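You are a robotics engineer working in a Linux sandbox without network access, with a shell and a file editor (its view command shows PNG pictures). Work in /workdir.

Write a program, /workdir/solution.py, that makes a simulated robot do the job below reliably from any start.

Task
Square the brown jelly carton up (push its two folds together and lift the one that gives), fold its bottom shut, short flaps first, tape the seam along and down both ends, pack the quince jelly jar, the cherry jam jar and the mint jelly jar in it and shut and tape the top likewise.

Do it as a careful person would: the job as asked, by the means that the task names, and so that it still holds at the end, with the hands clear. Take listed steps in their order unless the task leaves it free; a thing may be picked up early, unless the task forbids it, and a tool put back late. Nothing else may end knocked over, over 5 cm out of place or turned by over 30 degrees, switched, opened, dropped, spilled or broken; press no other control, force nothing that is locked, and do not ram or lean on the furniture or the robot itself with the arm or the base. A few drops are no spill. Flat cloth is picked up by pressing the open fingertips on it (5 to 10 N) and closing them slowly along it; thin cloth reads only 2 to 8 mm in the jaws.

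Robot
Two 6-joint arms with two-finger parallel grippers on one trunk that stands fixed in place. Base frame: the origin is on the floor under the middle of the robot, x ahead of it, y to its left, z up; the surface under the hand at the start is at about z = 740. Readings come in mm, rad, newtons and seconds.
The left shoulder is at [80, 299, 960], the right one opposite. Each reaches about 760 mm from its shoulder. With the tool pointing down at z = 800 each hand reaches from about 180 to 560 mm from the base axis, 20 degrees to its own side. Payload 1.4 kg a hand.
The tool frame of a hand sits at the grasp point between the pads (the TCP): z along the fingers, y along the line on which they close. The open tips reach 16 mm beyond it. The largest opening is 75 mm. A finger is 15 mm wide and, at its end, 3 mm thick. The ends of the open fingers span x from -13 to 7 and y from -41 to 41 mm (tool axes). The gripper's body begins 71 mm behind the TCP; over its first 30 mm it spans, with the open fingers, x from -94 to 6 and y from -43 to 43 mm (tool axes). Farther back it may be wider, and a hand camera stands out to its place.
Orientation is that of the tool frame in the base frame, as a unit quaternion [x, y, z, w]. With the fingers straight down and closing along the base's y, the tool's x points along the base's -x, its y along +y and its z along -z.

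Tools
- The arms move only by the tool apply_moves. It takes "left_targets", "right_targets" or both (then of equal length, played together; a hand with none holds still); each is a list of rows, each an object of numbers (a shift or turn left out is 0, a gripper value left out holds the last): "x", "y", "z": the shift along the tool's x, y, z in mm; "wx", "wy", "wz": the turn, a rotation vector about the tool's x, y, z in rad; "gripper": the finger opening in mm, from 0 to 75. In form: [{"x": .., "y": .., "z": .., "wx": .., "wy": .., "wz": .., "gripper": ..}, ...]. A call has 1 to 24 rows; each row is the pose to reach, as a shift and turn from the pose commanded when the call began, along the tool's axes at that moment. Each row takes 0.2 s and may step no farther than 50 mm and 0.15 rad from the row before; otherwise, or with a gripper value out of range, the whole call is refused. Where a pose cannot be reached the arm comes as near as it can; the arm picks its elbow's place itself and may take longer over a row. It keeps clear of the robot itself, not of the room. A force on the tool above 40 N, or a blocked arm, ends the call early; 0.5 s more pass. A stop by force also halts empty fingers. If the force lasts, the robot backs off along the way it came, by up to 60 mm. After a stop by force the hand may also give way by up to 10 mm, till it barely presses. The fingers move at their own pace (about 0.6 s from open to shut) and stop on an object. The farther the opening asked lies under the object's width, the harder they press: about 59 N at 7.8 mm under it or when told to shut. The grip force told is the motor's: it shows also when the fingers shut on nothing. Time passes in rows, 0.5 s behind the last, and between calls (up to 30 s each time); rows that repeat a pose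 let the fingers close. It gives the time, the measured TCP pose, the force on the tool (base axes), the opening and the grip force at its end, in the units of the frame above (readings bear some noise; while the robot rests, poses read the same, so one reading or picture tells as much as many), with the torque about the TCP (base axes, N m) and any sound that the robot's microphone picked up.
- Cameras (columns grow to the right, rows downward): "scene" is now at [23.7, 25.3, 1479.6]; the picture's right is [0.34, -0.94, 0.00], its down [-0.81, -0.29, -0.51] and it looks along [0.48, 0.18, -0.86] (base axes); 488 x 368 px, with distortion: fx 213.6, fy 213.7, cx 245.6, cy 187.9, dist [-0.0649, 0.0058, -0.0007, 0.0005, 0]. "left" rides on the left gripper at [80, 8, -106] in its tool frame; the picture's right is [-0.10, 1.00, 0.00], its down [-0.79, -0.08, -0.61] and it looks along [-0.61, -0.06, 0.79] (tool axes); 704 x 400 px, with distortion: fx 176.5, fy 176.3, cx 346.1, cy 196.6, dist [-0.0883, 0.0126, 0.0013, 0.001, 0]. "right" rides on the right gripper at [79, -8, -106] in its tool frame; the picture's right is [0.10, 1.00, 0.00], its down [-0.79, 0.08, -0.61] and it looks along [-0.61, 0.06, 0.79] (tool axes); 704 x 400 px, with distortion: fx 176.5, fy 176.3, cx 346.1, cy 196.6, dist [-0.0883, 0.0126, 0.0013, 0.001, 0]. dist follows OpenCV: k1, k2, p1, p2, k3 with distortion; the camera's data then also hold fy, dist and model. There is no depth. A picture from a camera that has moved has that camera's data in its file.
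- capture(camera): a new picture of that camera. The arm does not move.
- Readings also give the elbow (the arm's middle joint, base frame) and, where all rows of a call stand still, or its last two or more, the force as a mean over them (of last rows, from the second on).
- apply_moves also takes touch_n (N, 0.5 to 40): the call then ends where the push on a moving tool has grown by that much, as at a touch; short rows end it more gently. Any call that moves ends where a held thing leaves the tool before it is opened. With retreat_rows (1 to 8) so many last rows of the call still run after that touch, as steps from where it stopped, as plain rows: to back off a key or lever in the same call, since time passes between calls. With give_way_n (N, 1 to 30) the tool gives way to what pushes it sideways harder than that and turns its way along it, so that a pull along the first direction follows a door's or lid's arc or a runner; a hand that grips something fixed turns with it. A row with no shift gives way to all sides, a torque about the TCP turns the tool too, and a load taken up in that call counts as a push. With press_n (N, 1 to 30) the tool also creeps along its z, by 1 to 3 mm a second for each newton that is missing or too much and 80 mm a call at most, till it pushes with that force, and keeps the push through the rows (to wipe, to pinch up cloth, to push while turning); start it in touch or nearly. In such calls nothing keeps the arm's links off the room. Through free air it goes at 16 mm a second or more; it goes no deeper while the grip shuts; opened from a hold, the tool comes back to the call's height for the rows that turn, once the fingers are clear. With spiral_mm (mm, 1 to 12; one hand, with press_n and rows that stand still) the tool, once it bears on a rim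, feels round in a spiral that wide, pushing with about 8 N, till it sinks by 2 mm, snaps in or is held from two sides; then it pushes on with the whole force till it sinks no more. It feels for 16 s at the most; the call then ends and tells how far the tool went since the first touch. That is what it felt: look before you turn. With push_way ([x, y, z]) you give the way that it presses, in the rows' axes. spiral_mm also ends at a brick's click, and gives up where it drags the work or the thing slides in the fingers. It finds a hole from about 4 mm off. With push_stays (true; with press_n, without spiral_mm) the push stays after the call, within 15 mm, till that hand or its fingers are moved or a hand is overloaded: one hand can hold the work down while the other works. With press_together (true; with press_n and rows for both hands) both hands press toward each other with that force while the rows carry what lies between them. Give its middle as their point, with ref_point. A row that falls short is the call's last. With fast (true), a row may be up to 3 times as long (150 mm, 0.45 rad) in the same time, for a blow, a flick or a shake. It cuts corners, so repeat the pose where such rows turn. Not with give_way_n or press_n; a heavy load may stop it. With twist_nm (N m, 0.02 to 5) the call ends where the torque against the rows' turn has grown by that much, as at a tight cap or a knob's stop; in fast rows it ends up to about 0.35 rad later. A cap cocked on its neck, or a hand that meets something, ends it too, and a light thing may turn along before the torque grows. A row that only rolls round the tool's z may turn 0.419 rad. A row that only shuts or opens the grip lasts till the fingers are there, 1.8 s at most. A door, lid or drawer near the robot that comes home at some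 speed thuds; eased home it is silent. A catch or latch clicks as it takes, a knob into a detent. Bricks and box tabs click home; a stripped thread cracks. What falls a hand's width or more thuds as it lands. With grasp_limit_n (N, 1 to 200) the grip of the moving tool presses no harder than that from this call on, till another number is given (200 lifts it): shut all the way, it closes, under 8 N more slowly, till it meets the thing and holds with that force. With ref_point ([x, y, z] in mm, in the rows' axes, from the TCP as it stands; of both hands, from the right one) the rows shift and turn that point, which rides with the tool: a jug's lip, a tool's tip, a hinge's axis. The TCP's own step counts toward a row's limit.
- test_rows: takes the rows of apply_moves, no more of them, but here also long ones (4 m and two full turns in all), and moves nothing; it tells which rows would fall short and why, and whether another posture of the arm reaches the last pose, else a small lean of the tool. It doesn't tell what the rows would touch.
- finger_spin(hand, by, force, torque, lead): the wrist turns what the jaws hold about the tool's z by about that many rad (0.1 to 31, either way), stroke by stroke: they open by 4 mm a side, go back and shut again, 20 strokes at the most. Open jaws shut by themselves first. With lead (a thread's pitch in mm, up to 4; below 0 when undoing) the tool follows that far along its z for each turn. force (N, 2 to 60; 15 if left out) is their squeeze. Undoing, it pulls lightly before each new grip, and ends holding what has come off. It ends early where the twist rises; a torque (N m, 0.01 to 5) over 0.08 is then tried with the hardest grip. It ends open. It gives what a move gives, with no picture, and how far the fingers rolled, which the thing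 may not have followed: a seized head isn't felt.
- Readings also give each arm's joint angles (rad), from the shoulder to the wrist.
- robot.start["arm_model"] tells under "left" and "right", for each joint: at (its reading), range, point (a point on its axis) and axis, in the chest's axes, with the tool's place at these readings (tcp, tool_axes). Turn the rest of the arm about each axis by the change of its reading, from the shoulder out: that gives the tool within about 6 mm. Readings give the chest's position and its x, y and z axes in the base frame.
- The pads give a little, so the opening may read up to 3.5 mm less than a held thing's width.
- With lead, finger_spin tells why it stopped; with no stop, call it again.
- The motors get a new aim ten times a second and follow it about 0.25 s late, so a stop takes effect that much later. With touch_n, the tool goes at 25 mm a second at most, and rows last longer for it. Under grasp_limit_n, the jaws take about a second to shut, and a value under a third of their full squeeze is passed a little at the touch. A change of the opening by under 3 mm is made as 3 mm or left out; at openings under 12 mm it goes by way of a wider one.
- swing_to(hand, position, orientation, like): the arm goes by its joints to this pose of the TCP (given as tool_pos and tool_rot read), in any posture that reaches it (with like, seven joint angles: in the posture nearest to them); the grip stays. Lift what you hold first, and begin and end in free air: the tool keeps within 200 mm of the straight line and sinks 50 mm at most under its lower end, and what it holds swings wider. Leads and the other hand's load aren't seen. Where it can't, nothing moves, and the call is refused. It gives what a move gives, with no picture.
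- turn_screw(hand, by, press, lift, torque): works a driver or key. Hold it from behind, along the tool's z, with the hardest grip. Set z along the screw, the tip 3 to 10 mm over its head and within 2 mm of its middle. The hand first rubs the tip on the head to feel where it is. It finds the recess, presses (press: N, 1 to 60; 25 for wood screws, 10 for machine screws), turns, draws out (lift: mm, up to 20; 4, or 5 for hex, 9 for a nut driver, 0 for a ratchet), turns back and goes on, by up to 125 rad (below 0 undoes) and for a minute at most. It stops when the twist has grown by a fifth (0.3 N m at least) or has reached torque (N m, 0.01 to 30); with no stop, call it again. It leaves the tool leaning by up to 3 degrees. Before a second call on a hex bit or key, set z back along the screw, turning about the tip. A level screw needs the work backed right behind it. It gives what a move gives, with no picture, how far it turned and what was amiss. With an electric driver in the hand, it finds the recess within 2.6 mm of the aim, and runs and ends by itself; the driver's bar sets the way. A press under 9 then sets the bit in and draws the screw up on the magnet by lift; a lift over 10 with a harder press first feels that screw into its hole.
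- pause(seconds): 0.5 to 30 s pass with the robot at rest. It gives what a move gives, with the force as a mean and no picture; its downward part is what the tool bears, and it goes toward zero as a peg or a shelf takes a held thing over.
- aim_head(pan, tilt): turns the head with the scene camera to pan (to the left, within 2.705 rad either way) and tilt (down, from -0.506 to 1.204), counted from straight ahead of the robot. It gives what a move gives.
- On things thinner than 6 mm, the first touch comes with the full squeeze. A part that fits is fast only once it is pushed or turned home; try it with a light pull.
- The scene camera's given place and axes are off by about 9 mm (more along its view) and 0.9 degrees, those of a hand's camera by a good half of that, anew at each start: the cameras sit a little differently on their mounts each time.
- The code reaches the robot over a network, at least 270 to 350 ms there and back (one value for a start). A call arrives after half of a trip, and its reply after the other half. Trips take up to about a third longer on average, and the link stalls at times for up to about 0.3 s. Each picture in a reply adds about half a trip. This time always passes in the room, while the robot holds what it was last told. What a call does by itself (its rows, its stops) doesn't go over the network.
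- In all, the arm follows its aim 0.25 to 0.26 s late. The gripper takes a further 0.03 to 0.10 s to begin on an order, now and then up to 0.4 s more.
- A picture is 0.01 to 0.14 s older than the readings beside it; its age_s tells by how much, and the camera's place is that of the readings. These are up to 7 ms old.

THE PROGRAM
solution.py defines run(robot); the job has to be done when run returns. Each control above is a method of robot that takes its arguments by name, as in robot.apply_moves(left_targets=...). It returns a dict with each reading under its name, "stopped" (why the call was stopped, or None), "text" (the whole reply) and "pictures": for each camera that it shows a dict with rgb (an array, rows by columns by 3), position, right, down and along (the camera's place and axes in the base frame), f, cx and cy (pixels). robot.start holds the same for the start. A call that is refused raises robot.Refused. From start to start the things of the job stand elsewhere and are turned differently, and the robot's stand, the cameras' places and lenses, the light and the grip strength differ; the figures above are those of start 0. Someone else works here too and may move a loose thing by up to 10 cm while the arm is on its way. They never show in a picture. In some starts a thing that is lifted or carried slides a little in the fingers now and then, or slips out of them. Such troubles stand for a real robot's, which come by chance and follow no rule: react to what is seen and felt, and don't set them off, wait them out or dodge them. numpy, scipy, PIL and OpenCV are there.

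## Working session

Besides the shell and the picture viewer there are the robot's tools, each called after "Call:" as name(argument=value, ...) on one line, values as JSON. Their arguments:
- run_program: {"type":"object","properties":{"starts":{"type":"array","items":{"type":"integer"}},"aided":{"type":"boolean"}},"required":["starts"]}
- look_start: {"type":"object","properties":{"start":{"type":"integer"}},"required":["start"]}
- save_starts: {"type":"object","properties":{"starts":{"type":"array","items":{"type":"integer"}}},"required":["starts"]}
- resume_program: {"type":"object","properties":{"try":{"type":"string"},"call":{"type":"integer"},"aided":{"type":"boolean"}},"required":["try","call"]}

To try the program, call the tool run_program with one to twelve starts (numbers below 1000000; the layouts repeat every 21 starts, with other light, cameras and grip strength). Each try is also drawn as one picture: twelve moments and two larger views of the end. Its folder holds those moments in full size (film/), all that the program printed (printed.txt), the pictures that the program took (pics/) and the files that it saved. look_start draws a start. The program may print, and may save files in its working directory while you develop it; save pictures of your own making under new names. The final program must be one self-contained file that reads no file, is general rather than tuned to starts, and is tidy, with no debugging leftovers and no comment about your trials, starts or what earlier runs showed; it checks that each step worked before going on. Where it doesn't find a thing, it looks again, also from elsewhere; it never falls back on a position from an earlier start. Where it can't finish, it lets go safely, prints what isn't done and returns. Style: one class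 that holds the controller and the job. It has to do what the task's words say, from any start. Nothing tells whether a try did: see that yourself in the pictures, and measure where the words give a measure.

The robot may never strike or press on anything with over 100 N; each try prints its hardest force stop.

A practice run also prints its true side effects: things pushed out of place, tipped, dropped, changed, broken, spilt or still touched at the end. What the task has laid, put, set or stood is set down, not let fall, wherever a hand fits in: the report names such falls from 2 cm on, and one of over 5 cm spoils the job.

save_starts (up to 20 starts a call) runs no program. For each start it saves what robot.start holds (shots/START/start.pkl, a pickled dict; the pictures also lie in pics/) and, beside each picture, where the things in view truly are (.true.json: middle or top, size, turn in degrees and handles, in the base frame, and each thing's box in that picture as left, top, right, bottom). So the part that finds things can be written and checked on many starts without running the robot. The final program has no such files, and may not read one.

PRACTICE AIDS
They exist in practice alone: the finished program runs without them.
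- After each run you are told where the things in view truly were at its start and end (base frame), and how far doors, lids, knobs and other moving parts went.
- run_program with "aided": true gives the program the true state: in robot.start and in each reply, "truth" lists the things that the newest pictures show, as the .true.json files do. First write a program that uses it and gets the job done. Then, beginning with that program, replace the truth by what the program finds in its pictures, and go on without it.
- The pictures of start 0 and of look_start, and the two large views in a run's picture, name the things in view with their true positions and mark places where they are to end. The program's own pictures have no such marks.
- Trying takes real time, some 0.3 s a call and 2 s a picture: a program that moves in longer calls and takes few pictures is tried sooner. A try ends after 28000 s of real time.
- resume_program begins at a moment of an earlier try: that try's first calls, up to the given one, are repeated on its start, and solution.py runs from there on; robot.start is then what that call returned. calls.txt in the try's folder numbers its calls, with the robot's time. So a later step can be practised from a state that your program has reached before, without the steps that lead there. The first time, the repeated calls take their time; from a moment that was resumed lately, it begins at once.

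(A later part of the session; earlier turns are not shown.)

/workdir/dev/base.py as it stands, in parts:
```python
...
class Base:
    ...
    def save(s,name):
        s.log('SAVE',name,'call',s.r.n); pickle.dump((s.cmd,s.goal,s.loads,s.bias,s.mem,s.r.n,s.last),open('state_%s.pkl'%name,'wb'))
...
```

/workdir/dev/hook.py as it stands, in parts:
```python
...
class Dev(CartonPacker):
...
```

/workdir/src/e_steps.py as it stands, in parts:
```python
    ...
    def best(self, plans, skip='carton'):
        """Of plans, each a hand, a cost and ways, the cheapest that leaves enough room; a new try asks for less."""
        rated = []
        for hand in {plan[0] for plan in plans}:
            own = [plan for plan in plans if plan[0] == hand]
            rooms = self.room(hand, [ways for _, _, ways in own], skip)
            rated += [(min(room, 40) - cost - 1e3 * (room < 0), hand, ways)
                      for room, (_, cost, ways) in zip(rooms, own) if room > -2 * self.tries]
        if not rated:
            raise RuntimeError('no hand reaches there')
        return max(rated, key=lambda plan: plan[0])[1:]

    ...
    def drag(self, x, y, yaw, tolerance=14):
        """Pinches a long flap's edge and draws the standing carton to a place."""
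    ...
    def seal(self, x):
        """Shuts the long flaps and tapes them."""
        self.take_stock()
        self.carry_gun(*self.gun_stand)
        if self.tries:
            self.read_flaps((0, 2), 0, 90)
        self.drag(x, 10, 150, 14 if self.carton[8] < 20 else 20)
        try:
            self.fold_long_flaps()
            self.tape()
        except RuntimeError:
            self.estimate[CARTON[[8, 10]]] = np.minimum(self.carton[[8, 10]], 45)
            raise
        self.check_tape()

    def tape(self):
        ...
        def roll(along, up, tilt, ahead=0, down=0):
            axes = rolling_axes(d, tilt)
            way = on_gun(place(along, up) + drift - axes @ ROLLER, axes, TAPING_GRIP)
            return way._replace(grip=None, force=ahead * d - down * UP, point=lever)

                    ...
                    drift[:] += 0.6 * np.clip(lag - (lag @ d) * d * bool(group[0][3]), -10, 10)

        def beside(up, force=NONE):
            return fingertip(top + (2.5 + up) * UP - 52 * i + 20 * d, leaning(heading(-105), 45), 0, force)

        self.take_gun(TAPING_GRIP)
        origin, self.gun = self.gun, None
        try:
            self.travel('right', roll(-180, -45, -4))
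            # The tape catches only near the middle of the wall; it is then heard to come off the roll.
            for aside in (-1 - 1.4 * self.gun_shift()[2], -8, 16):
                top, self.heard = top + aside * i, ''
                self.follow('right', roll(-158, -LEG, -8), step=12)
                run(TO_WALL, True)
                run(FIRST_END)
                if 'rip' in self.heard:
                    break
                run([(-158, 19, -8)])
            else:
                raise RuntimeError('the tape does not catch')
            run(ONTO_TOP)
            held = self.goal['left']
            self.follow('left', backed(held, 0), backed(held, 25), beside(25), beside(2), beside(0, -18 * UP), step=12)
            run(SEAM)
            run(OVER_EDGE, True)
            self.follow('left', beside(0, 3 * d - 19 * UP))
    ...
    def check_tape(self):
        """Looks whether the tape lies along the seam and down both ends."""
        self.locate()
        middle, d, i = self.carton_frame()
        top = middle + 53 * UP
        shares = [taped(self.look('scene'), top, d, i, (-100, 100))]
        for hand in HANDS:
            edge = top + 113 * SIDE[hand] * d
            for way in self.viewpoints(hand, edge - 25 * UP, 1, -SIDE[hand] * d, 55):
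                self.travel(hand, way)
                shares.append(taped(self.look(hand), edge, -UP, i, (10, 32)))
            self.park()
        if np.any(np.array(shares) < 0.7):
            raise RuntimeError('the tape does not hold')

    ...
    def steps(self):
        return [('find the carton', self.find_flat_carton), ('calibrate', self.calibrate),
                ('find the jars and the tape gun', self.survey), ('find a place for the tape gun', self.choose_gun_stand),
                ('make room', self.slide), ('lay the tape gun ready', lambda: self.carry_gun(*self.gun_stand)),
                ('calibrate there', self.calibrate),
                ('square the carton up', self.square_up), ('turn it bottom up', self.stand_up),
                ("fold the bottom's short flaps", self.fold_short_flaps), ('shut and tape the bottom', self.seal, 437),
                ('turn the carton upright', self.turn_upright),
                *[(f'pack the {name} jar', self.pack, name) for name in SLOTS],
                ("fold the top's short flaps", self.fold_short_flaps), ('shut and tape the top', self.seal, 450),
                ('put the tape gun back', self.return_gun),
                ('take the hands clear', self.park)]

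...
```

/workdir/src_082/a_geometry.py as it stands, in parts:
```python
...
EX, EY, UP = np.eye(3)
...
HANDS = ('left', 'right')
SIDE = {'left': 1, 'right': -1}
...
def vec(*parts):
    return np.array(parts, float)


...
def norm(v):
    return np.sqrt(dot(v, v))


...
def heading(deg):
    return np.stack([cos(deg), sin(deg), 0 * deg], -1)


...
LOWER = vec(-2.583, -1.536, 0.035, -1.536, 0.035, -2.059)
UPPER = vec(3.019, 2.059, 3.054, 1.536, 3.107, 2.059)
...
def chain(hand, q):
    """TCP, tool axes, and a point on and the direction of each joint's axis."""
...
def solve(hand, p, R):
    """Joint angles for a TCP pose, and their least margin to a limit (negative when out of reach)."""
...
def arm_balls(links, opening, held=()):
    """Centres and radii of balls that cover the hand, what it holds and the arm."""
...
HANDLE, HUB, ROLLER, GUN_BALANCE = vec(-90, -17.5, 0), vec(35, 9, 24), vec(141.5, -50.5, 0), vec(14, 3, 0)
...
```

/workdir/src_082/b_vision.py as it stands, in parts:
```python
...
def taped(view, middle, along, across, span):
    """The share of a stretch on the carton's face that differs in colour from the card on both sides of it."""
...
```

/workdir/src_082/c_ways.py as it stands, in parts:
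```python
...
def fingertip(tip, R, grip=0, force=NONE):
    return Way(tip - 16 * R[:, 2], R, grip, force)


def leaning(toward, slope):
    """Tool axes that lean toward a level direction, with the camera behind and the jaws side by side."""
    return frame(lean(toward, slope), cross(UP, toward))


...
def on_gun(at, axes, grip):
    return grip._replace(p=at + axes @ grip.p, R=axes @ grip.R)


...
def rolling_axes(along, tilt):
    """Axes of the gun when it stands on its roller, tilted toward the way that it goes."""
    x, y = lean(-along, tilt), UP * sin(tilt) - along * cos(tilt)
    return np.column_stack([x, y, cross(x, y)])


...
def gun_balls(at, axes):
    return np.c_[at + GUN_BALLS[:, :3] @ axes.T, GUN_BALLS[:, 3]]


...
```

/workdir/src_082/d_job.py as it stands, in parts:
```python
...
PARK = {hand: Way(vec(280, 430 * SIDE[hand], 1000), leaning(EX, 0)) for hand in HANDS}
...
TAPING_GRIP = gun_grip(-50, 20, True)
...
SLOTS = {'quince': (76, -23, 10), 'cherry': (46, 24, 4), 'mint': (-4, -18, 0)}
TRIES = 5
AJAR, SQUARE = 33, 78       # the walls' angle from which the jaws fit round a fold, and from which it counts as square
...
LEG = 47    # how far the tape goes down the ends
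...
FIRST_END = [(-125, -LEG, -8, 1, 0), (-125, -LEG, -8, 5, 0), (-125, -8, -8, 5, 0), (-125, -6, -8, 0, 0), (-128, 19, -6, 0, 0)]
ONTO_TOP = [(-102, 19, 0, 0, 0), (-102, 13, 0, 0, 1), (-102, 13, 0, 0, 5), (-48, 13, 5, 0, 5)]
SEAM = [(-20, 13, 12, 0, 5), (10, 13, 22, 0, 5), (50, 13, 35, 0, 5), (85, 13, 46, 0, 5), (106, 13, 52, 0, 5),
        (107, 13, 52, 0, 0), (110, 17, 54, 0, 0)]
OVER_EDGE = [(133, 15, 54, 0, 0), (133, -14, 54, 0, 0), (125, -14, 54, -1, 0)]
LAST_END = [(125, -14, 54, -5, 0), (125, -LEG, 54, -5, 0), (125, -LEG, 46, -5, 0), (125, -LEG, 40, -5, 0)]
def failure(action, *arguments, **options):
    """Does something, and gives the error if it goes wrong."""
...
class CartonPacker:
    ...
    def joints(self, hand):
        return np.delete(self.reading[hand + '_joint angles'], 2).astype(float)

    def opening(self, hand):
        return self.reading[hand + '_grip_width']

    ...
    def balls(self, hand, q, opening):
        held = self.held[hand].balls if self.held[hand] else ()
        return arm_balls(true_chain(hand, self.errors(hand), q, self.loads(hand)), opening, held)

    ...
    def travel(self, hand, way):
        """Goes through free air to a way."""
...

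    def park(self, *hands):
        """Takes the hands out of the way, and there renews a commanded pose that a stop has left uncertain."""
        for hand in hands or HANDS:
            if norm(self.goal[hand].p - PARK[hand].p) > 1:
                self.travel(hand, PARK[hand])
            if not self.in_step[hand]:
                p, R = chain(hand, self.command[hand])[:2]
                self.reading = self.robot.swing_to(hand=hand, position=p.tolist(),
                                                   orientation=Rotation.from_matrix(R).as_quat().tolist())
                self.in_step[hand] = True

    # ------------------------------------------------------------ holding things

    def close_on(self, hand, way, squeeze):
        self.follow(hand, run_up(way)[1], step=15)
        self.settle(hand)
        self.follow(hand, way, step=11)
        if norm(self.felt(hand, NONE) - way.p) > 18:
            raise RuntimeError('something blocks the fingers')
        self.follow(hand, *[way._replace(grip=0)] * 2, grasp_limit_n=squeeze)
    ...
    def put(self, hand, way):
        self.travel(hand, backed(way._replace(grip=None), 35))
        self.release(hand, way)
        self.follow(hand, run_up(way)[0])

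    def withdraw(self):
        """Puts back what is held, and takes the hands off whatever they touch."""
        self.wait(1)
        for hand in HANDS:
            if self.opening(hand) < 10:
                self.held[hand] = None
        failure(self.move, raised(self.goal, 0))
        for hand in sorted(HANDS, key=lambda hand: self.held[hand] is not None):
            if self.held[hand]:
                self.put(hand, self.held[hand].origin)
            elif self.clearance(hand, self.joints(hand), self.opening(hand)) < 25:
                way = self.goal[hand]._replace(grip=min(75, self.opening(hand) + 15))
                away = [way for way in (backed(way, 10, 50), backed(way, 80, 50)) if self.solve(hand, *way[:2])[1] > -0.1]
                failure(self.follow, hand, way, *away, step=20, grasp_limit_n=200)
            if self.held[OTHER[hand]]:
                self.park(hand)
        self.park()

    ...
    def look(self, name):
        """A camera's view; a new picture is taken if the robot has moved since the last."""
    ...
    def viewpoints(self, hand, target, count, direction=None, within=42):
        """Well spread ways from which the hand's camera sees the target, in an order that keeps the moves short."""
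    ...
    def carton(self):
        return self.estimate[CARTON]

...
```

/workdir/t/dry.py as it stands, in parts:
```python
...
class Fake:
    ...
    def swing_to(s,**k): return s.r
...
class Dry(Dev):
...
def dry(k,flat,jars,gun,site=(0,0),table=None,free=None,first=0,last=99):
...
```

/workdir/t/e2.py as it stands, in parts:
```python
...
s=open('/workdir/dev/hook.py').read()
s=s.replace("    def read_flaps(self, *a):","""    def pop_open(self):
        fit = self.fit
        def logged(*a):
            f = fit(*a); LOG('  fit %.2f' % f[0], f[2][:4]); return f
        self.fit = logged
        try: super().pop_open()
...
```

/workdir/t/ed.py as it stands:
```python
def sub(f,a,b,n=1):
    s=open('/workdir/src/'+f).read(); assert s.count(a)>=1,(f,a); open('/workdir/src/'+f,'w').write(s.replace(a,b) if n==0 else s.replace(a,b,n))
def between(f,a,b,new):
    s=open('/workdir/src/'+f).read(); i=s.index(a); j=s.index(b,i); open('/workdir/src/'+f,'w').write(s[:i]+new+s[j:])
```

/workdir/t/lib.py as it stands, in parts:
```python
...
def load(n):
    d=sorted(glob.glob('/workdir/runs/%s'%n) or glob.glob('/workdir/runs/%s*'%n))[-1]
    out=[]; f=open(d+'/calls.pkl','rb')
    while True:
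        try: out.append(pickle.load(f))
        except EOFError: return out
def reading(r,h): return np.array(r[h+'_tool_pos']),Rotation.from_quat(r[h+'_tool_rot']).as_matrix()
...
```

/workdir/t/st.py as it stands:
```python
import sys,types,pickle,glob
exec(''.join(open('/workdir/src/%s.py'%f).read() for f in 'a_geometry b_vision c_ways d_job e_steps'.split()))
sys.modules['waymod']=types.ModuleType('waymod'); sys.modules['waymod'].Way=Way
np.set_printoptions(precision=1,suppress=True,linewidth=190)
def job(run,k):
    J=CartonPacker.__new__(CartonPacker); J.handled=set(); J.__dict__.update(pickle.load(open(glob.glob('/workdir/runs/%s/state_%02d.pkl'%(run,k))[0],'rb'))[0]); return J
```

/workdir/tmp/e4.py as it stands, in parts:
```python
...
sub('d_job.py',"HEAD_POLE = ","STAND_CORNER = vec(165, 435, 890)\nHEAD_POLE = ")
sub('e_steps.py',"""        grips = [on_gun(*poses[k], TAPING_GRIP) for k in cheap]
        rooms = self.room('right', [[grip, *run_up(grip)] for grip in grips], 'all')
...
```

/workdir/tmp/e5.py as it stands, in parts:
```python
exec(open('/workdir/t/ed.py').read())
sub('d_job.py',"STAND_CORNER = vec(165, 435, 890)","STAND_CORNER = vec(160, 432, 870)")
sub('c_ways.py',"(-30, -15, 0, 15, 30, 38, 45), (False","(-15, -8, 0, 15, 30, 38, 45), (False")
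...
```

```bash
cd /workdir && awk '/^== 10/,/^== 11/' runs/082_start90/log.txt | sed 's/ true \(\[[^]]*\] [-0-9.]*\).*/ T \1/' | cut -c1-170 | awk '/#419/{f=1} f' | grep -v "^    #" | head -40; cat > tmp/f.py <<'EOF'
exec(open('/workdir/t/st.py').read())
import sys
def calls(run):
    f=open('/workdir/runs/%s/calls.pkl'%run,'rb')
    while True:
        try: yield pickle.load(f)
        except EOFError: return
for run in sys.argv[1:]:
    J=job(run,10); best=[]
    for n,(name,kw,r) in enumerate(calls(run)):
        if 'left_joint angles' not in r: continue
        J.reading=r; (a,ra),(b,rb)=[J.balls(h,J.joints(h),J.opening(h)) for h in HANDS]
        g=norm(a[:,None]-b)-ra[:,None]-rb; k=np.unravel_index(g.argmin(),g.shape)
        if g.min()<-12 and r['right_tool_pos'][2]>900 and 20<J.opening('right')<24: best.append('#%d %.0f %d/%d'%(n,g.min(),*k))
    print(run,best)
EOF
python3 tmp/f.py 082_start90 082_start83 082_start85 082_start86 082_start95 082_start93 079_start79
```

```text
  #425 measure scene 0.76 stilted [433.2  19.5 146.5  92.4] | T [436.   20.8 866.2] 146.8
  #425 gun [ 558. -439.  769.] 61 1 | blue[ 566 -443  769]y60
TROUBLE #425 no hand reaches there ['seal:1946', 'carry_gun:1919', 'best:1577']
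  LIMIT -0.03 right 3 [ 543.9 -512.9  865.2]
  #431 pick right [ 555.2 -493.5  764. ] z [0.12, 0.23, -0.97] | quin[345 544 776] cher[466 522 776] mint[ 243 -543  776] blue[ 566 -443  769]y60
  LIMIT -0.01 right 3 [ 546.8 -513.2  853.7]
    width 21.9
  #437 release right [ 477.  -567.7  764. ] width 21.9
  #451 gun [ 497. -524.  769.] 45 1 | blue[ 501 -525  769]y45
  flaps [74. 82.] T [436.   20.8 866.2] 146.8
  #452 measure scene 0.98 stilted [433.2  20.2 146.6  92.7] | T [436.   20.8 866.2] 146.8
  flaps [74. 84.] T [436.1  20.8 866.3] 146.9
  #474 pick right [ 476.9 -571.   764. ] z [0.24, 0.25, -0.94] | quin[345 544 776] cher[466 522 776] mint[ 243 -543  776] blue[ 501 -525  769]y45
    width 21.9
  hub_shift [ 7.2  0.2 -5.8]
TROUBLE #483 the tape gun has slid in the fingers ['seal:1952', 'tape:1987', 'gun_shift:2023']
  #489 release right [ 476.9 -571.   764. ] width 21.9
  #495 measure scene 0.77 stilted [433.5  19.9 146.5  92.5] | T [436.   20.8 866.2] 146.8
  #495 jars quin[342.5 541. ] cher[459.8 517.1] mint[ 234.8 -537.6] | quin[345 544 776] cher[466 522 776] mint[ 243 -543  776] blue[ 510 -525  769]y47
  #503 gun [ 507. -522.  769.] 46 1 | blue[ 510 -525  769]y47
  #517 gun [ 506. -525.  769.] 47 1 | blue[ 510 -525  769]y47
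  flaps [74. 82.] T [436.   20.8 866.2] 146.8
  #518 measure scene 0.98 stilted [433.2  20.4 146.5  92.7] | T [436.   20.8 866.2] 146.8
  flaps [74. 84.] T [436.1  20.8 866.3] 146.9
  #540 pick right [ 488.6 -572.2  764. ] z [0.23, 0.26, -0.94] | quin[345 544 776] cher[466 522 776] mint[ 243 -543  776] blue[ 510 -525  769]y47
    width 21.9
  hub_shift [0.5 0.  1.1]
   !! #567 apply_moves None ['heard: rip, rip, snap']
  #574 release right [ 477.  -567.7  764. ] width 21.9
  taped 1.0
  taped 1.0
  taped 1.0
== 11 turn the carton upright call 588 t=1179 cpu=54
082_start90 []
082_start83 []
082_start85 []
082_start86 []
082_start95 []
082_start93 []
079_start79 []
```

```bash
cd /workdir && cat t/tr.py | head -40; grep -n "def hub_shift" -A22 src/b_vision.py
```

```text
# tr.py RUN.. : the roller's true place across the seam along each taping
exec(open('/workdir/t/lib.py').read())
import re
ALL={'stilted':[],'upright':[]}
for run in sys.argv[1:]:
  for d in sorted(glob.glob('/workdir/runs/%s*'%run)):
    D=load(d.split('/')[-1]); log=open(d+'/log.txt').read()
    hubs=re.findall(r'hub_shift \[(.*)\]',log)
    caps=[m for m,(n,k,r) in enumerate(D) if n=='capture' and k['camera']=='right' and D[m-1][0]=='pause' and D[m-1][2]['right_finger_force']>40 and D[m-1][2]['right_tool_pos'][2]>950]
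    for h,c in zip(hubs,caps):
        if norm(np.array(h.split(),float))>9: continue
        out=[]; pts=[]
        for m in range(c+3,min(c+22,len(D))):
            n,k,r=D[m]
            if n!='apply_moves' or 'right_targets' not in k: continue
            g=[t for t in r['truth'] if 'gun' in t['name']]; st=truth_state(r,150)
            if not g or st[1] is None or 'tilt' not in g[0]: continue
            g=g[0]; p,R=reading(r,'right'); A=R@frame(lean(EX,20),-EY).T
            dd=heading(st[1][2]); ii=heading(st[1][2]+90)
            th=np.degrees(np.arctan2(-A[:,0]@dd,-A[2,0]))
            # lean of the gun's plane: from the tilt of its z, and, when it leans far, from its yaw
            a=g['tilt']-90; xi=-sin(a)*cos(th); zd=0
            if th>25:
                xi=np.tan(np.radians(wrap(g['yaw']-st[1][2]+180)))*-sin(th)
                zd=(xi+sin(a)*cos(th))/sin(th)
            z=unit(ii+zd*dd-sin(a)*UP); x=unit(lean(-dd,th)+xi*ii); y=np.cross(z,x)
            rol=np.array(g['centre'])+ROLLER[0]*x+ROLLER[1]*y
            rel=(rol-np.r_[st[1][:2],(866+52 if st[0]=='stilted' else 792+52)])@turn(UP,st[1][2])
            if rel[0]>160: break
            out.append('%d:%d'%(rel[0],round(rel[1]))); pts.append(rel)
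            stance=st[0]
        print(d.split('/')[-1][4:],stance[:4],' '.join(out))
324:def hub_shift(view, at, axes):
325-    """How far the held gun's hub is from where it should be, along the gun's axes."""
326-    spokes = heading(np.arange(0, 360, 10)) @ axes.T
327-    hub = at + axes @ HUB
328-    spokes = spokes[in_picture(view, project(view, hub + 40 * spokes), 8)]
329-
330-    def score(shift, gap):
331-        inner, outer = (sample(view.warm, project(view, hub + axes @ shift + (36 + g) * spokes)) for g in (-gap, gap))
332-        return np.mean(np.tanh(outer / 0.3) - np.tanh(inner / 0.3))
333-
334-    shift = NONE
335-    for gap in (9, 4, 1.5):
336-        shift, fit = climb(lambda shift: score(shift, gap), shift, np.full(3, gap / 3))
337-    return shift if fit > 0.8 else np.full(3, np.inf)
338-
339-
340-def taped(view, middle, along, across, span):
341-    """The share of a stretch on the carton's face that differs in colour from the card on both sides of it."""
342-    points = middle + np.linspace(*span, 12)[:, None, None] * along + vec(-44, -8, 8, 44)[:, None] * across
343-    points = points[in_sight(view, points).all(1)]
344-    if len(points) < 6:
345-        return np.nan
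346-    colours = np.stack([sample(image, project(view, points)) for image in (view.light, view.warm, view.lime)], -1)
```

```bash
cd /workdir && python3 t/tr.py 082 2>&1 | cut -c1-150; for s in 87 88 90; do grep -n "hub_shift" runs/082_start$s/log.txt; done
```

```text
Traceback (most recent call last):
  File "/workdir/t/tr.py", line 32, in <module>
    print(d.split('/')[-1][4:],stance[:4],' '.join(out))
                               ^^^^^^
NameError: name 'stance' is not defined
109:  hub_shift [ 7.5 -0.3 -0.3]
218:  hub_shift [ 3.  -0.2 -6.3]
99:  hub_shift [ 6.2  0.7 -6.1]
209:  hub_shift [0.7 0.8 0.7]
137:  hub_shift [0.8 0.2 4.4]
215:  hub_shift [ 7.2  0.2 -5.8]
264:  hub_shift [0.5 0.  1.1]
374:  hub_shift [0.8 0.4 3.7]
```

```bash
cd /workdir && sed -i "s/        out=\[\]; pts=\[\]/        out=[]; pts=[]; stance='?'/" t/tr.py && python3 t/tr.py 082 2>&1 | cut -c1-150
```

```text
start83 ? 
start83 stil -136:4 -127:4 -121:6 -120:10 -87:6 -52:5 1:1 50:4 98:0 106:2 127:2 131:1 126:4 126:-3 129:-2
start85 stil -143:-2 -135:-2 -129:-4 -129:-1 -97:-2 -60:-4 -5:-1 45:-1 96:-2 107:-3 130:-1 132:-3 127:0 127:-6 130:-6
start85 upri -141:0 -131:-1 -126:-2 -127:-5 -88:-2 -54:0 0:1 49:3 99:2 111:0 135:0 135:-1 127:5 126:2 129:1
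start86 stil -145:-5 -137:-5 -131:-6 -132:-5 -89:0 -56:-2 -5:-1 46:5 107:-2 123:-4 143:-1 145:0 138:1 137:-3 139:-4
start86 upri -145:-4 -137:-4 -128:-7 -129:-7 -87:-3 -55:-2 0:-1 54:1 105:2 124:-1 146:2 147:0 136:3 136:-1 137:-2
start87 stil -143:-2 -133:0 -130:-4 -129:-1 -102:-1 -59:-5 -4:-8 47:-4 96:-2 116:-5 137:-4 138:-5 135:-4 135:-7 137:-8
start87 upri -142:-4 -132:-3 -128:-5 -127:-5 -85:-2 -54:-3 -3:-2 45:6 103:2 121:-1 143:-2 143:0 135:3 135:-2 137:-2
start88 stil -153:2 -144:1 -138:0 -138:3 -98:-3 -65:-4 -11:-3 35:0 94:-5 110:-6 128:-4 131:-4 123:-3 121:-7 123:-7
start88 upri -152:2 -143:2 -139:3 -138:4 -93:4 -60:6 -6:3 47:5 97:5 111:3 133:5 135:4 122:9 121:2 123:0
start89 stil -146:6 -135:4 -130:4 -132:4 -90:6 -57:5 -2:3 50:3 101:3 115:-3 138:1 139:-2 129:4 128:2 130:0
start89 upri -142:-1 -134:1 -128:3 -127:4 -85:4 -54:3 0:2 53:3 101:6 117:3 141:3 142:1 128:8 129:3 131:1
start90 stil -145:-5 -138:-5 -134:-2 -91:-4 -58:-5 -3:-8 49:-5 78:8 77:15 76:15 -234:4 -206:273 -376:176
start90 stil -147:-1 -135:-1 -131:-3 -90:1 -57:1 -2:-1 50:2 102:2 117:-4 139:-1 141:-2 133:0 132:-5 135:-4
start90 upri -145:-2 -136:-2 -131:-4 -133:-3 -91:-1 -56:-1 -3:-3 50:1 102:2 117:-5 139:-2 140:-2 134:1 133:-2 135:-3
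start91 stil -144:1 -137:1 -132:2 -134:2 -94:1 -60:2 -5:0 43:-1 95:-1 107:-2 130:0 131:-2 125:2 124:-2 125:-3
start91 upri -143:-1 -136:-1 -131:-1 -132:-1 -89:0 -58:2 -4:2 46:5 96:3 110:1 132:4 134:2 125:5 125:3 127:2
start92 stil -141:3 -133:3 -128:3 -128:2 -90:2 -57:1 -2:1 50:2 103:-2 116:-7 140:-6 140:-7 135:-5 135:-8 137:-9
start92 upri -139:-3 -130:0 -127:-2 -128:-2 -87:2 -54:0 0:2 53:2 104:2 118:-4 141:-3 141:-2 136:1 136:-2 139:-4
start93 stil -155:1 -148:1 -141:2 -143:0 -99:1 -66:2 -12:1 41:1 95:2 110:0 132:1 134:-1 126:1 124:-1 126:-2
start93 upri -154:-4 -143:-2 -140:-2 -139:-2 -94:3 -61:3 -9:1 45:3 98:2 113:2 136:2 136:2 126:2 125:0 126:-2
start95 stil -144:4 -135:5 -128:3 -126:6 -89:6 -55:4 -1:2 52:1 103:2 114:-2 136:0 138:-3 132:2 132:-1 134:-2
start95 upri -141:2 -131:1 -127:1 -128:1 -89:5 -55:5 0:5 50:5 102:6 115:2 137:5 138:4 132:7 131:4 134:3
start96 stil -138:4 -129:4 -124:6 -122:7 -95:4 -58:1 -2:0 48:0 95:0 108:-2 130:-2 131:-2 131:-4 131:-4 134:-5
start96 upri -134:-1 -126:1 -118:0 -120:-4 -83:-4 -51:-1 2:-1 52:1 100:2 112:-1 134:0 133:2 131:2 131:1 134:1
```

```bash
cd /workdir && sed -i 's/if g.min()<-12 and/if g.min()<30 and/' tmp/f.py && python3 tmp/f.py 082_start90 082_start83 082_start85 082_start86 082_start95 082_start93 082_start92 079_start79; grep -h -B3 "leant" runs/079_start79/log.txt | cut -c1-150
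```

```text
082_start90 ['#409 13 16/8', '#410 13 16/8', '#411 13 16/8', '#412 13 16/8', '#413 21 16/5', '#561 19 16/8', '#562 19 16/5', '#563 17 17/4', '#564 20 17/8', '#565 21 17/8', '#566 21 17/8', '#569 24 16/8', '#570 24 16/8', '#774 30 17/8', '#775 27 17/8']
082_start83 ['#557 27 17/8']
082_start85 ['#347 30 16/5', '#574 28 17/8']
082_start86 []
082_start95 []
082_start93 []
082_start92 []
079_start79 ['#301 29 16/8', '#302 22 16/5', '#303 21 16/3', '#304 29 17/4', '#309 27 16/8', '#310 26 16/4', '#519 28 17/8', '#520 20 17/8', '#521 29 17/8']
  #280 pick right [ 596.1 -469.7  764. ] z [0.24, 0.24, -0.94] | cher[648 319 776] mint[280 638 776] blue[ 627 -422  769]y45
    width 21.8
  hub_shift [ 0.4  0.5 -0.2]
   !! #301 apply_moves None ['the left forearm leant on something, up to 6 N']
```

```bash
cd /workdir && cat > tmp/g.py <<'EOF'
exec(open('/workdir/t/st.py').read())
def gaps(mid,yaw,head=-105,slope=45,along=20,across=-52):
    top=mid+52*UP; d=heading(yaw); i=heading(yaw+90)
    w=fingertip(top + 2.5 * UP + across * i + along * d, leaning(heading(head), slope), 0)
    ql,ml=solve('left',w.p,w.R); a,ra=arm_balls(chain('left',ql),0); out=[]
    for al,up,tilt,*_ in ONTO_TOP[-1:]+SEAM+OVER_EDGE+LAST_END+[(125,-LEG,22),(150,-LEG,30),(170,12-LEG,30)]:
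        axes=rolling_axes(d,tilt); at=top+al*d+up*UP-axes@ROLLER; v=on_gun(at,axes,TAPING_GRIP)
        q,m=solve('right',v.p,v.R); gb=gun_balls(at,axes); b,rb=arm_balls(chain('right',q),22,np.c_[(gb[:,:3]-v.p)@v.R,gb[:,3]])
        g=norm(a[:,None]-b)-ra[:,None]-rb
        out.append((g[12:].min(),g[:12].min(),m,al,np.unravel_index(g[12:].argmin(),g[12:].shape)))
    k=np.argmin([o[0] for o in out])
    return 'arm %.0f at %d (%d/%d) hand %.0f  mR %.2f mL %.2f'%(out[k][0],out[k][3],*out[k][4],min(o[1] for o in out),min(o[2] for o in out),ml)
if __name__=='__main__':
  for z,x in ((866,437),(792,450)):
    for yaw in (143,146,150,154,157):
        print(z,yaw,gaps(vec(x,10,z),yaw))
    for dx,dy in ((15,0),(-15,0),(0,15),(0,-15)): print(z,dx,dy,gaps(vec(x+dx,10+dy,z),150))
    for head in (-95,-115,-125): print(z,'head',head,gaps(vec(x,10,z),150,head))
    for slope in (38,52): print(z,'slope',slope,gaps(vec(x,10,z),150,slope=slope))
    for along in (0,-20): print(z,'along',along,gaps(vec(x,10,z),150,along=along))
EOF
python3 tmp/g.py
```

```text
866 143 arm -23 at 133 (5/24) hand 2  mR 0.67 mL 0.32
866 146 arm -6 at 133 (5/24) hand 3  mR 0.71 mL 0.33
866 150 arm 17 at 133 (5/24) hand 5  mR 0.77 mL 0.34
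866 154 arm 37 at 170 (4/24) hand 5  mR 0.80 mL 0.36
866 157 arm 51 at 170 (4/24) hand 5  mR 0.72 mL 0.36
866 15 0 arm 12 at 170 (4/24) hand 5  mR 0.81 mL 0.29
866 -15 0 arm 22 at 133 (5/24) hand 5  mR 0.73 mL 0.39
866 0 15 arm 8 at 133 (5/24) hand 5  mR 0.77 mL 0.32
866 0 -15 arm 25 at 170 (4/24) hand 5  mR 0.77 mL 0.37
866 head -95 arm 18 at 133 (5/24) hand 1  mR 0.77 mL 0.60
866 head -115 arm 18 at 85 (4/24) hand 5  mR 0.77 mL 0.07
866 head -125 arm 18 at 133 (4/20) hand 5  mR 0.77 mL -0.24
866 slope 38 arm 10 at 170 (4/24) hand -8  mR 0.77 mL 0.32
866 slope 52 arm 23 at 133 (5/24) hand 16  mR 0.77 mL 0.35
866 along 0 arm 15 at 170 (4/24) hand 3  mR 0.77 mL 0.29
866 along -20 arm 16 at 150 (4/24) hand 3  mR 0.77 mL 0.22
792 143 arm -14 at 133 (5/24) hand 2  mR 0.70 mL 0.53
792 146 arm 1 at 133 (5/24) hand 3  mR 0.74 mL 0.54
792 150 arm 22 at 133 (5/24) hand 5  mR 0.72 mL 0.55
792 154 arm 45 at 133 (5/24) hand 5  mR 0.66 mL 0.57
792 157 arm 61 at 133 (5/24) hand 5  mR 0.61 mL 0.58
792 15 0 arm 16 at 133 (5/24) hand 5  mR 0.71 mL 0.50
792 -15 0 arm 26 at 133 (6/24) hand 5  mR 0.73 mL 0.59
792 0 15 arm 15 at 133 (5/24) hand 5  mR 0.75 mL 0.53
792 0 -15 arm 31 at 133 (5/24) hand 5  mR 0.69 mL 0.58
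792 head -95 arm 27 at 133 (5/24) hand 1  mR 0.72 mL 0.78
792 head -115 arm 20 at 133 (5/24) hand 5  mR 0.72 mL 0.28
792 head -125 arm 19 at 110 (5/24) hand 5  mR 0.72 mL -0.01
792 slope 38 arm 17 at 133 (5/24) hand -8  mR 0.72 mL 0.54
792 slope 52 arm 27 at 133 (5/24) hand 16  mR 0.72 mL 0.52
792 along 0 arm 19 at 133 (5/24) hand 3  mR 0.72 mL 0.50
792 along -20 arm 17 at 110 (5/24) hand 3  mR 0.72 mL 0.40
```

```bash
cd /workdir && cat > tmp/e.py <<'EOF'
exec(open('/workdir/t/ed.py').read())
sub('e_steps.py',"self.drag(x, 10, 150, 14 if self.carton[8] < 20 else 20)","self.drag(x, 6, 154, 14 if self.carton[8] < 20 else 18)")
sub('e_steps.py',"if room > -2 * self.tries]","if room > -4 - self.tries]")
sub('d_job.py',"TRIES = 5","TRIES = 7")
between('d_job.py','    def park(self, *hands):','    # ------------------------------------------------------------ holding','''    def renew(self, hand):
        """Gives the robot the commanded pose anew, if a stop has left it uncertain."""
        if not self.in_step[hand]:
            p, R = chain(hand, self.command[hand])[:2]
            self.reading = self.robot.swing_to(hand=hand, position=p.tolist(), like=list(self.reading[hand + '_joint angles']),
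                                               orientation=Rotation.from_matrix(R).as_quat().tolist())
            self.in_step[hand] = True

    def park(self, *hands):
        for hand in hands or HANDS:
            if norm(self.goal[hand].p - PARK[hand].p) > 1:
                self.travel(hand, PARK[hand])
            self.renew(hand)

''')
sub('d_job.py',"""            if self.held[hand]:
                self.put(hand, self.held[hand].origin)""","""            if self.held[hand]:
                failure(self.renew, hand)
                self.put(hand, self.held[hand].origin)""")
EOF
python3 tmp/e.py; python3 - <<'EOF'
import pickle
r=pickle.load(open('/workdir/shots/6/start.pkl','rb')); print(type(r['left_joint angles']), type(r['left_joint angles'][0]))
EOF
cat > tmp/h.py <<'EOF'
import sys
__name__='x'; exec(open('/workdir/t/dry.py').read())
QUIET=True
import io
M={}
def aim(s,hand,q,forces=()):
    m=np.minimum(q-LOWER,UPPER-q); k=(s.index,hand)
    if s.index in (10,16) and m.min()<M.get(k,(9,))[0]: M[k]=(round(m.min(),2),int(m.argmin()),chain(hand,q)[0].round().tolist(),[f.name for f in traceback.extract_stack()][-6:-2])
    return Dev.aim(s,hand,q,forces)
Dry.aim=aim
LOGF=io.StringIO()
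J=dry(6,(460,-47,-104),dict(quince=(517,249),cherry=(635,-6),mint=(336,-267)),(539,-406,10),site=eval(sys.argv[1]))
print(sys.argv[1],'\n'.join(l[:200] for l in LOGF.getvalue().split('\n') if 'TROUBLE' in l or 'LIMIT' in l),*M.items(),sep='\n')
EOF
(python3 tmp/h.py "(0,0)"; python3 tmp/h.py "(20,-20)") > tmp/o1 2>&1 & python3 tmp/h.py "(20,20)"; wait; cat tmp/o1
```

```text
<class 'list'> <class 'float'>
stand (array([ 520., -500.,  769.]), np.float64(45.0))
Not done shut and tape the bottom a pose is out of reach
(20,20)
TROUBLE #133 a pose is out of reach ['seal:1956', 'tape:1989', 'travel:1051']
TROUBLE #165 a pose is out of reach ['seal:1956', 'tape:1989', 'travel:1051']
TROUBLE #197 a pose is out of reach ['seal:1956', 'tape:1989', 'travel:1051']
TROUBLE #229 a pose is out of reach ['seal:1956', 'tape:1989', 'travel:1051']
TROUBLE #261 a pose is out of reach ['seal:1956', 'tape:1989', 'travel:1051']
TROUBLE #293 a pose is out of reach ['seal:1956', 'tape:1989', 'travel:1051']
TROUBLE #325 a pose is out of reach ['seal:1956', 'tape:1989', 'travel:1051']
((10, 'left'), (np.float64(0.14), 3, [281.0, 430.0, 1002.0], ['failure', 'withdraw', 'withdraw', 'park']))
((10, 'right'), (np.float64(0.14), 3, [281.0, -430.0, 1002.0], ['failure', 'withdraw', 'withdraw', 'park']))
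stand (array([ 460., -520.,  769.]), np.float64(30.0))
(0,0)

((10, 'left'), (np.float64(0.14), 3, [281.0, 430.0, 1002.0], ['f', 'seal', 'check_tape', 'park']))
((10, 'right'), (np.float64(0.14), 3, [281.0, -430.0, 1002.0], ['f', 'seal', 'check_tape', 'park']))
((16, 'left'), (np.float64(0.14), 3, [281.0, 430.0, 1002.0], ['f', 'seal', 'check_tape', 'park']))
((16, 'right'), (np.float64(0.14), 3, [281.0, -430.0, 1002.0], ['seal', 'tape', 'put_gun', 'park']))
stand (array([ 480., -540.,  769.]), np.float64(30.0))
Not done shut and tape the bottom a pose is out of reach
(20,-20)
TROUBLE #133 a pose is out of reach ['seal:1956', 'tape:1989', 'travel:1051']
TROUBLE #165 a pose is out of reach ['seal:1956', 'tape:1989', 'travel:1051']
TROUBLE #197 a pose is out of reach ['seal:1956', 'tape:1989', 'travel:1051']
TROUBLE #229 a pose is out of reach ['seal:1956', 'tape:1989', 'travel:1051']
TROUBLE #261 a pose is out of reach ['seal:1956', 'tape:1989', 'travel:1051']
TROUBLE #293 a pose is out of reach ['seal:1956', 'tape:1989', 'travel:1051']
TROUBLE #325 a pose is out of reach ['seal:1956', 'tape:1989', 'travel:1051']
((10, 'left'), (np.float64(0.14), 3, [281.0, 430.0, 1002.0], ['failure', 'withdraw', 'withdraw', 'park']))
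((10, 'right'), (np.float64(0.14), 3, [281.0, -430.0, 1002.0], ['failure', 'withdraw', 'withdraw', 'park']))
```

```bash
cd /workdir && grep -h "  site" runs/08[2]*/log.txt runs/079*/log.txt | sort | uniq -c; cat > tmp/i.py <<'EOF'
__name__='x'; exec(open('/workdir/tmp/g.py').read())
def m(mid,yaw,rows):
    top=mid+52*UP; d=heading(yaw); o=[]
    for al,up,tilt,*_ in rows:
        axes=rolling_axes(d,tilt); at=top+al*d+up*UP-axes@ROLLER; v=on_gun(at,axes,TAPING_GRIP)
        q,mm=solve('right',v.p,v.R); o.append('%.2f(%d)'%(mm,np.minimum(q-LOWER,UPPER-q).argmin()))
    return ' '.join(o)
for z,xs in ((866,(417,437,457)),(792,(450,470))):
  for x in xs:
    for yaw in (150,154,158):
        print(z,x,yaw,m(vec(x,6,z),yaw,[(-180,-45,-4),(-170,-45,0),(-158,-LEG,-8),(-158,-LEG,-4),(-158,19,-8),FIRST_END[0],FIRST_END[2],FIRST_END[4]]),gaps(vec(x,6,z),yaw)[:16])
EOF
python3 tmp/i.py
```

```text
      2   site [ 20. -20.   0.]
     20   site [0. 0. 0.]
      1   site [20.  0.  0.]
      1   site [20. 10.  0.]
866 417 150 0.40(4) 0.60(4) 0.44(4) 0.57(4) 0.08(2) 0.67(4) 0.46(4) 0.33(4) arm 26 at 133 (5
866 417 154 0.22(4) 0.44(4) 0.26(4) 0.40(4) -0.09(2) 0.51(4) 0.30(4) 0.18(4) arm 46 at 170 (4
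866 417 158 0.05(2) 0.28(4) 0.08(2) 0.23(4) -0.26(2) 0.35(4) 0.14(4) 0.03(2) arm 65 at 85 (4/
866 437 150 0.22(4) 0.43(4) 0.26(4) 0.39(4) -0.08(2) 0.50(4) 0.30(4) 0.18(4) arm 20 at 170 (4
866 437 154 0.05(2) 0.27(4) 0.08(2) 0.23(4) -0.25(2) 0.34(4) 0.14(4) 0.02(2) arm 39 at 170 (4
866 437 158 -0.13(2) 0.11(2) -0.09(2) 0.06(2) -0.42(2) 0.17(4) -0.03(2) -0.13(2) arm 58 at 170 (4
866 457 150 0.05(2) 0.26(4) 0.08(2) 0.22(4) -0.25(2) 0.33(4) 0.13(2) 0.01(2) arm 13 at 170 (4
866 457 154 -0.13(2) 0.10(2) -0.09(2) 0.05(2) -0.42(2) 0.16(4) -0.03(2) -0.14(2) arm 32 at 170 (4
866 457 158 -0.31(2) -0.07(2) -0.27(2) -0.12(2) -0.59(2) -0.01(2) -0.20(2) -0.30(2) arm 51 at 170 (4
792 450 150 0.41(4) 0.64(4) 0.44(4) 0.59(4) 0.18(4) 0.69(4) 0.55(4) 0.47(4) arm 24 at 133 (5
792 450 154 0.23(4) 0.47(4) 0.26(4) 0.41(4) 0.00(2) 0.53(4) 0.38(4) 0.30(4) arm 47 at 133 (5
792 450 158 0.04(2) 0.30(4) 0.07(2) 0.24(4) -0.18(2) 0.35(4) 0.21(4) 0.14(4) arm 69 at 50 (3/
792 470 150 0.22(4) 0.45(4) 0.25(4) 0.40(4) 0.00(2) 0.51(4) 0.37(4) 0.29(4) arm 16 at 133 (5
792 470 154 0.04(2) 0.28(4) 0.07(2) 0.23(4) -0.18(2) 0.34(4) 0.20(4) 0.13(2) arm 39 at 133 (5
792 470 158 -0.14(2) 0.11(2) -0.12(2) 0.05(2) -0.36(2) 0.16(4) 0.02(2) -0.04(2) arm 62 at 133 (5
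```

```bash
cd /workdir && cat > tmp/e.py <<'EOF'
exec(open('/workdir/t/ed.py').read())
sub('e_steps.py',"self.drag(x, 6, 154,","self.drag(x, 6, 153,")
sub('e_steps.py',"self.seal, 437)","self.seal, 424)")
sub('e_steps.py',"self.seal, 450)","self.seal, 444)")
sub('e_steps.py',"roll(-180, -45, -4)","roll(-176, -45, -2)")
sub('e_steps.py',"roll(-158, -LEG, -8), step=12","roll(-158, -LEG, -6), step=12")
sub('e_steps.py',"run([(-158, 19, -8)])","run([(-155, 15, 0)])")
EOF
python3 tmp/e.py; sed -i "s/if s.index in (10,16) and m.min()/if s.index in (10,16) and 'park' not in [f.name for f in traceback.extract_stack()] and 'check_tape' not in [f.name for f in traceback.extract_stack()] and m.min()/" tmp/h.py
(python3 tmp/h.py "(0,0)"; python3 tmp/h.py "(20,-20)") > tmp/o1 2>&1 & (python3 tmp/h.py "(20,20)"; python3 tmp/h.py "(-10,0)"); wait; cat tmp/o1
```

```text
stand (array([ 520., -500.,  769.]), np.float64(45.0))
(20,20)
  LIMIT -0.01 left 3 [443.4 113.3 934.4]
((10, 'left'), (np.float64(0.11), 3, [454.0, 92.0, 982.0], ['f', 'seal', 'tape', 'follow']))
((10, 'right'), (np.float64(0.2), 2, [605.0, -51.0, 1134.0], ['seal', 'tape', 'run', 'follow']))
((16, 'left'), (np.float64(0.33), 3, [475.0, 92.0, 909.0], ['f', 'seal', 'tape', 'follow']))
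((16, 'right'), (np.float64(0.37), 3, [483.0, -565.0, 866.0], ['f', 'seal', 'tape', 'take_gun']))
stand (array([ 460., -520.,  769.]), np.float64(30.0))
(-10,0)

((10, 'left'), (np.float64(0.26), 3, [424.0, 72.0, 982.0], ['f', 'seal', 'tape', 'follow']))
((10, 'right'), (np.float64(0.26), 5, [428.0, -562.0, 769.0], ['pick', 'pick', 'close_on', 'follow']))
((16, 'left'), (np.float64(0.42), 3, [376.0, 69.0, 977.0], ['seal', 'fold_long_flaps', 'fold_in_turn', 'follow']))
((16, 'right'), (np.float64(0.26), 5, [428.0, -562.0, 769.0], ['pick', 'pick', 'close_on', 'follow']))
stand (array([ 460., -520.,  769.]), np.float64(30.0))
(0,0)

((10, 'left'), (np.float64(0.23), 3, [434.0, 72.0, 982.0], ['f', 'seal', 'tape', 'follow']))
((10, 'right'), (np.float64(0.26), 5, [428.0, -562.0, 769.0], ['pick', 'pick', 'close_on', 'follow']))
((16, 'left'), (np.float64(0.41), 3, [386.0, 69.0, 977.0], ['seal', 'fold_long_flaps', 'fold_in_turn', 'follow']))
((16, 'right'), (np.float64(0.26), 5, [428.0, -562.0, 769.0], ['pick', 'pick', 'close_on', 'follow']))
stand (array([ 480., -540.,  769.]), np.float64(30.0))
(20,-20)
  LIMIT -0.01 right 3 [ 443.4 -113.3  934.4]
((10, 'left'), (np.float64(0.18), 3, [454.0, 52.0, 983.0], ['f', 'seal', 'tape', 'follow']))
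((10, 'right'), (np.float64(0.26), 5, [448.0, -583.0, 770.0], ['put', 'release', 'release', 'follow']))
((16, 'left'), (np.float64(0.35), 3, [406.0, 49.0, 978.0], ['seal', 'fold_long_flaps', 'fold_in_turn', 'follow']))
((16, 'right'), (np.float64(0.26), 5, [448.0, -583.0, 770.0], ['put', 'release', 'release', 'follow']))
```

```bash
cd /workdir && cat > tmp/e.py <<'EOF'
exec(open('/workdir/t/ed.py').read())
sub('e_steps.py',"""            edge = top + 113 * SIDE[hand] * d
            for way in self.viewpoints(hand, edge - 25 * UP, 1, -SIDE[hand] * d, 55):
                self.travel(hand, way)
                shares.append(taped(self.look(hand), edge, -UP, i, (10, 32)))
            self.park()""","""            edge = top + 113 * SIDE[hand] * d
            ways = (way for within in (55, 60, 70) for way in self.viewpoints(hand, edge - 25 * UP, 1, -SIDE[hand] * d, within))
            if way := next(ways, None):
                self.travel(hand, way)
                shares.append(taped(self.look(hand), edge, -UP, i, (10, 32)))
            self.park()""")
EOF
python3 tmp/e.py; ls runs | grep -E "start(10|31|52|73|94)$"; python3 - <<'EOF'
import json,glob
for k in (10,514,535,556):
    for f in glob.glob('/workdir/shots/%d/pics/*.true.json'%k):
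        for t in json.load(open(f))['things']:
            if 'gun' in t['name'] or 'jar' in t['name'] or 'inside' in t['name']: print(k,f[-22:],t['name'],t.get('centre',t.get('top')),t.get('yaw'))
    break
EOF
grep -h "gun \[" runs/*start31/log.txt runs/*start10/log.txt runs/*start52/log.txt runs/*start73/log.txt 2>/dev/null| head -5; ls shots/10/pics
```

```text
062_start10
10 cs/000_scene.true.json quince jelly jar [367.0, 50.0, 776.0] 95.0
10 cs/000_scene.true.json brown jelly carton inside [463.0, 188.0, 818.0] -62.0
10 cs/000_scene.true.json cherry jam jar [517.0, 378.0, 776.0] -54.0
10 cs/000_scene.true.json mint jelly jar [451.0, -70.0, 776.0] 66.0
10 cs/000_right.true.json quince jelly jar [367.0, 50.0, 776.0] 95.0
10 cs/000_right.true.json brown jelly carton inside [463.0, 188.0, 818.0] -62.0
10 cs/000_right.true.json cherry jam jar [517.0, 378.0, 776.0] -54.0
10 cs/000_right.true.json mint jelly jar [451.0, -70.0, 776.0] 66.0
10 ics/000_left.true.json quince jelly jar [367.0, 50.0, 776.0] 95.0
10 ics/000_left.true.json brown jelly carton inside [463.0, 188.0, 818.0] -62.0
10 ics/000_left.true.json cherry jam jar [517.0, 378.0, 776.0] -54.0
10 ics/000_left.true.json mint jelly jar [451.0, -70.0, 776.0] 66.0
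000_left.json
000_left.png
000_left.true.json
000_right.json
000_right.png
000_right.true.json
000_scene.json
000_scene.png
000_scene.true.json
```

```bash
cd /workdir && ls runs/062_start10 runs/062_start10/pics | head -30; grep -i "gun" runs/062_start10/log.txt | head -3 | cut -c1-200; python3 - <<'EOF'
from PIL import Image
im=Image.open('/workdir/shots/10/pics/000_scene.png'); im.resize((976,736),Image.LANCZOS).save('/workdir/tmp/m.png')
EOF
```

```text
runs/062_start10:
calls.pkl
calls.txt
film
film.png
log.txt
pics
printed.txt
solution.py

runs/062_start10/pics:
000_left.json
000_left.png
000_right.json
000_right.png
000_scene.json
000_scene.png
003_scene.json
003_scene.png
005_scene.json
005_scene.png
007_scene.json
007_scene.png
```

View /workdir/tmp/m.png

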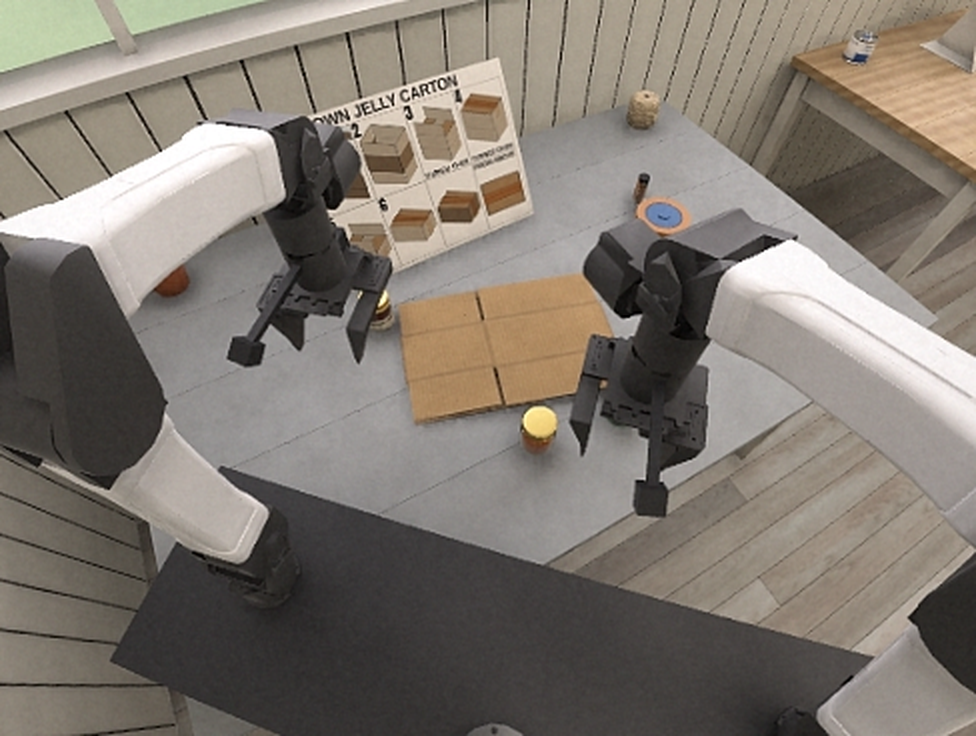

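```bash
cd /workdir && cat t/lib.py | head -40; tail -5 runs/062_start10/log.txt | cut -c1-200; ls runs/062_start10/pics | tail -20 | tr '\n' ' '
```

```text
import pickle,glob,sys,time
exec(open('/workdir/src/a_geometry.py').read()); exec(open('/workdir/src/b_vision.py').read())
np.set_printoptions(precision=1,suppress=True,linewidth=190)
def load(n):
    d=sorted(glob.glob('/workdir/runs/%s'%n) or glob.glob('/workdir/runs/%s*'%n))[-1]
    out=[]; f=open(d+'/calls.pkl','rb')
    while True:
        try: out.append(pickle.load(f))
        except EOFError: return out
def reading(r,h): return np.array(r[h+'_tool_pos']),Rotation.from_quat(r[h+'_tool_rot']).as_matrix()
def mounts(start):
    M={'scene':(NONE,np.eye(3)),'cast':{n:colour_cast(make_view(p)) for n,p in start['pictures'].items()}}
    for h in HANDS:
        v=make_view(start['pictures'][h]); p,R=reading(start,h); M[h]=(R.T@(v.eye-p),R.T@v.axes)
    return M
def view_of(pic,name,last,M,est):
    v=make_view(pic,M['cast'][name]); v.name=name; v.mount=M[name]; v.told=(v.eye,v.axes); v.loads=[]; v.rgb=pic['rgb']
    if name!='scene':
        R=v.axes@M[name][1].T; v.q=solve(name,v.eye-R@M[name][0],R)[0]
    place_camera(v,est); C=[];Rr=[]
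    for h in HANDS:
        c,r=arm_balls(true_chain(h,est[PARTS[h]],solve(h,*reading(last,h))[0]),last[h+'_grip_width'])
        if h==name: c,r=c[:8],r[:8]
        C.append(c);Rr.append(r)
    v.balls=(np.concatenate(C),np.concatenate(Rr)); return v
def truth_flat(r):
    for t in r.get('truth',[]):
        if t['name']=='brown jelly carton inside':
            return np.r_[(np.array(t['top'])+turn(UP,t['yaw'])@[75,44,0])[:2],t['yaw']]
def draw(v,panels,im=None,sc=2):
    im=cv2.resize(v.rgb[...,::-1].copy(),None,fx=sc,fy=sc,interpolation=cv2.INTER_CUBIC)
    rim,lift,pts,across,off=match_outline(v,panels,3)
    for p,o in zip(project(v,pts),off): cv2.circle(im,tuple(np.round((p+.5)*sc-.5).astype(int)),1,(0,255,0) if abs(o)<1.2 else (0,0,255),-1)
    return im
def sheet(ims,cols,name='/workdir/tmp/m.png'):
    h=max(i.shape[0] for i in ims); w=max(i.shape[1] for i in ims); M=np.zeros(((len(ims)+cols-1)//cols*h,cols*w,3),np.uint8)
    for k,i in enumerate(ims): M[k//cols*h:k//cols*h+i.shape[0],k%cols*w:k%cols*w+i.shape[1]]=i
    cv2.imwrite(name,M)
def truth_state(r,psi_hint=None):
    """stance, state from the truth; unknown flaps nan"""
[]
[]
[]
000_left.json 000_left.png 000_right.json 000_right.png 000_scene.json 000_scene.png 003_scene.json 003_scene.png 005_scene.json 005_scene.png 007_scene.json 007_scene.png 
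```

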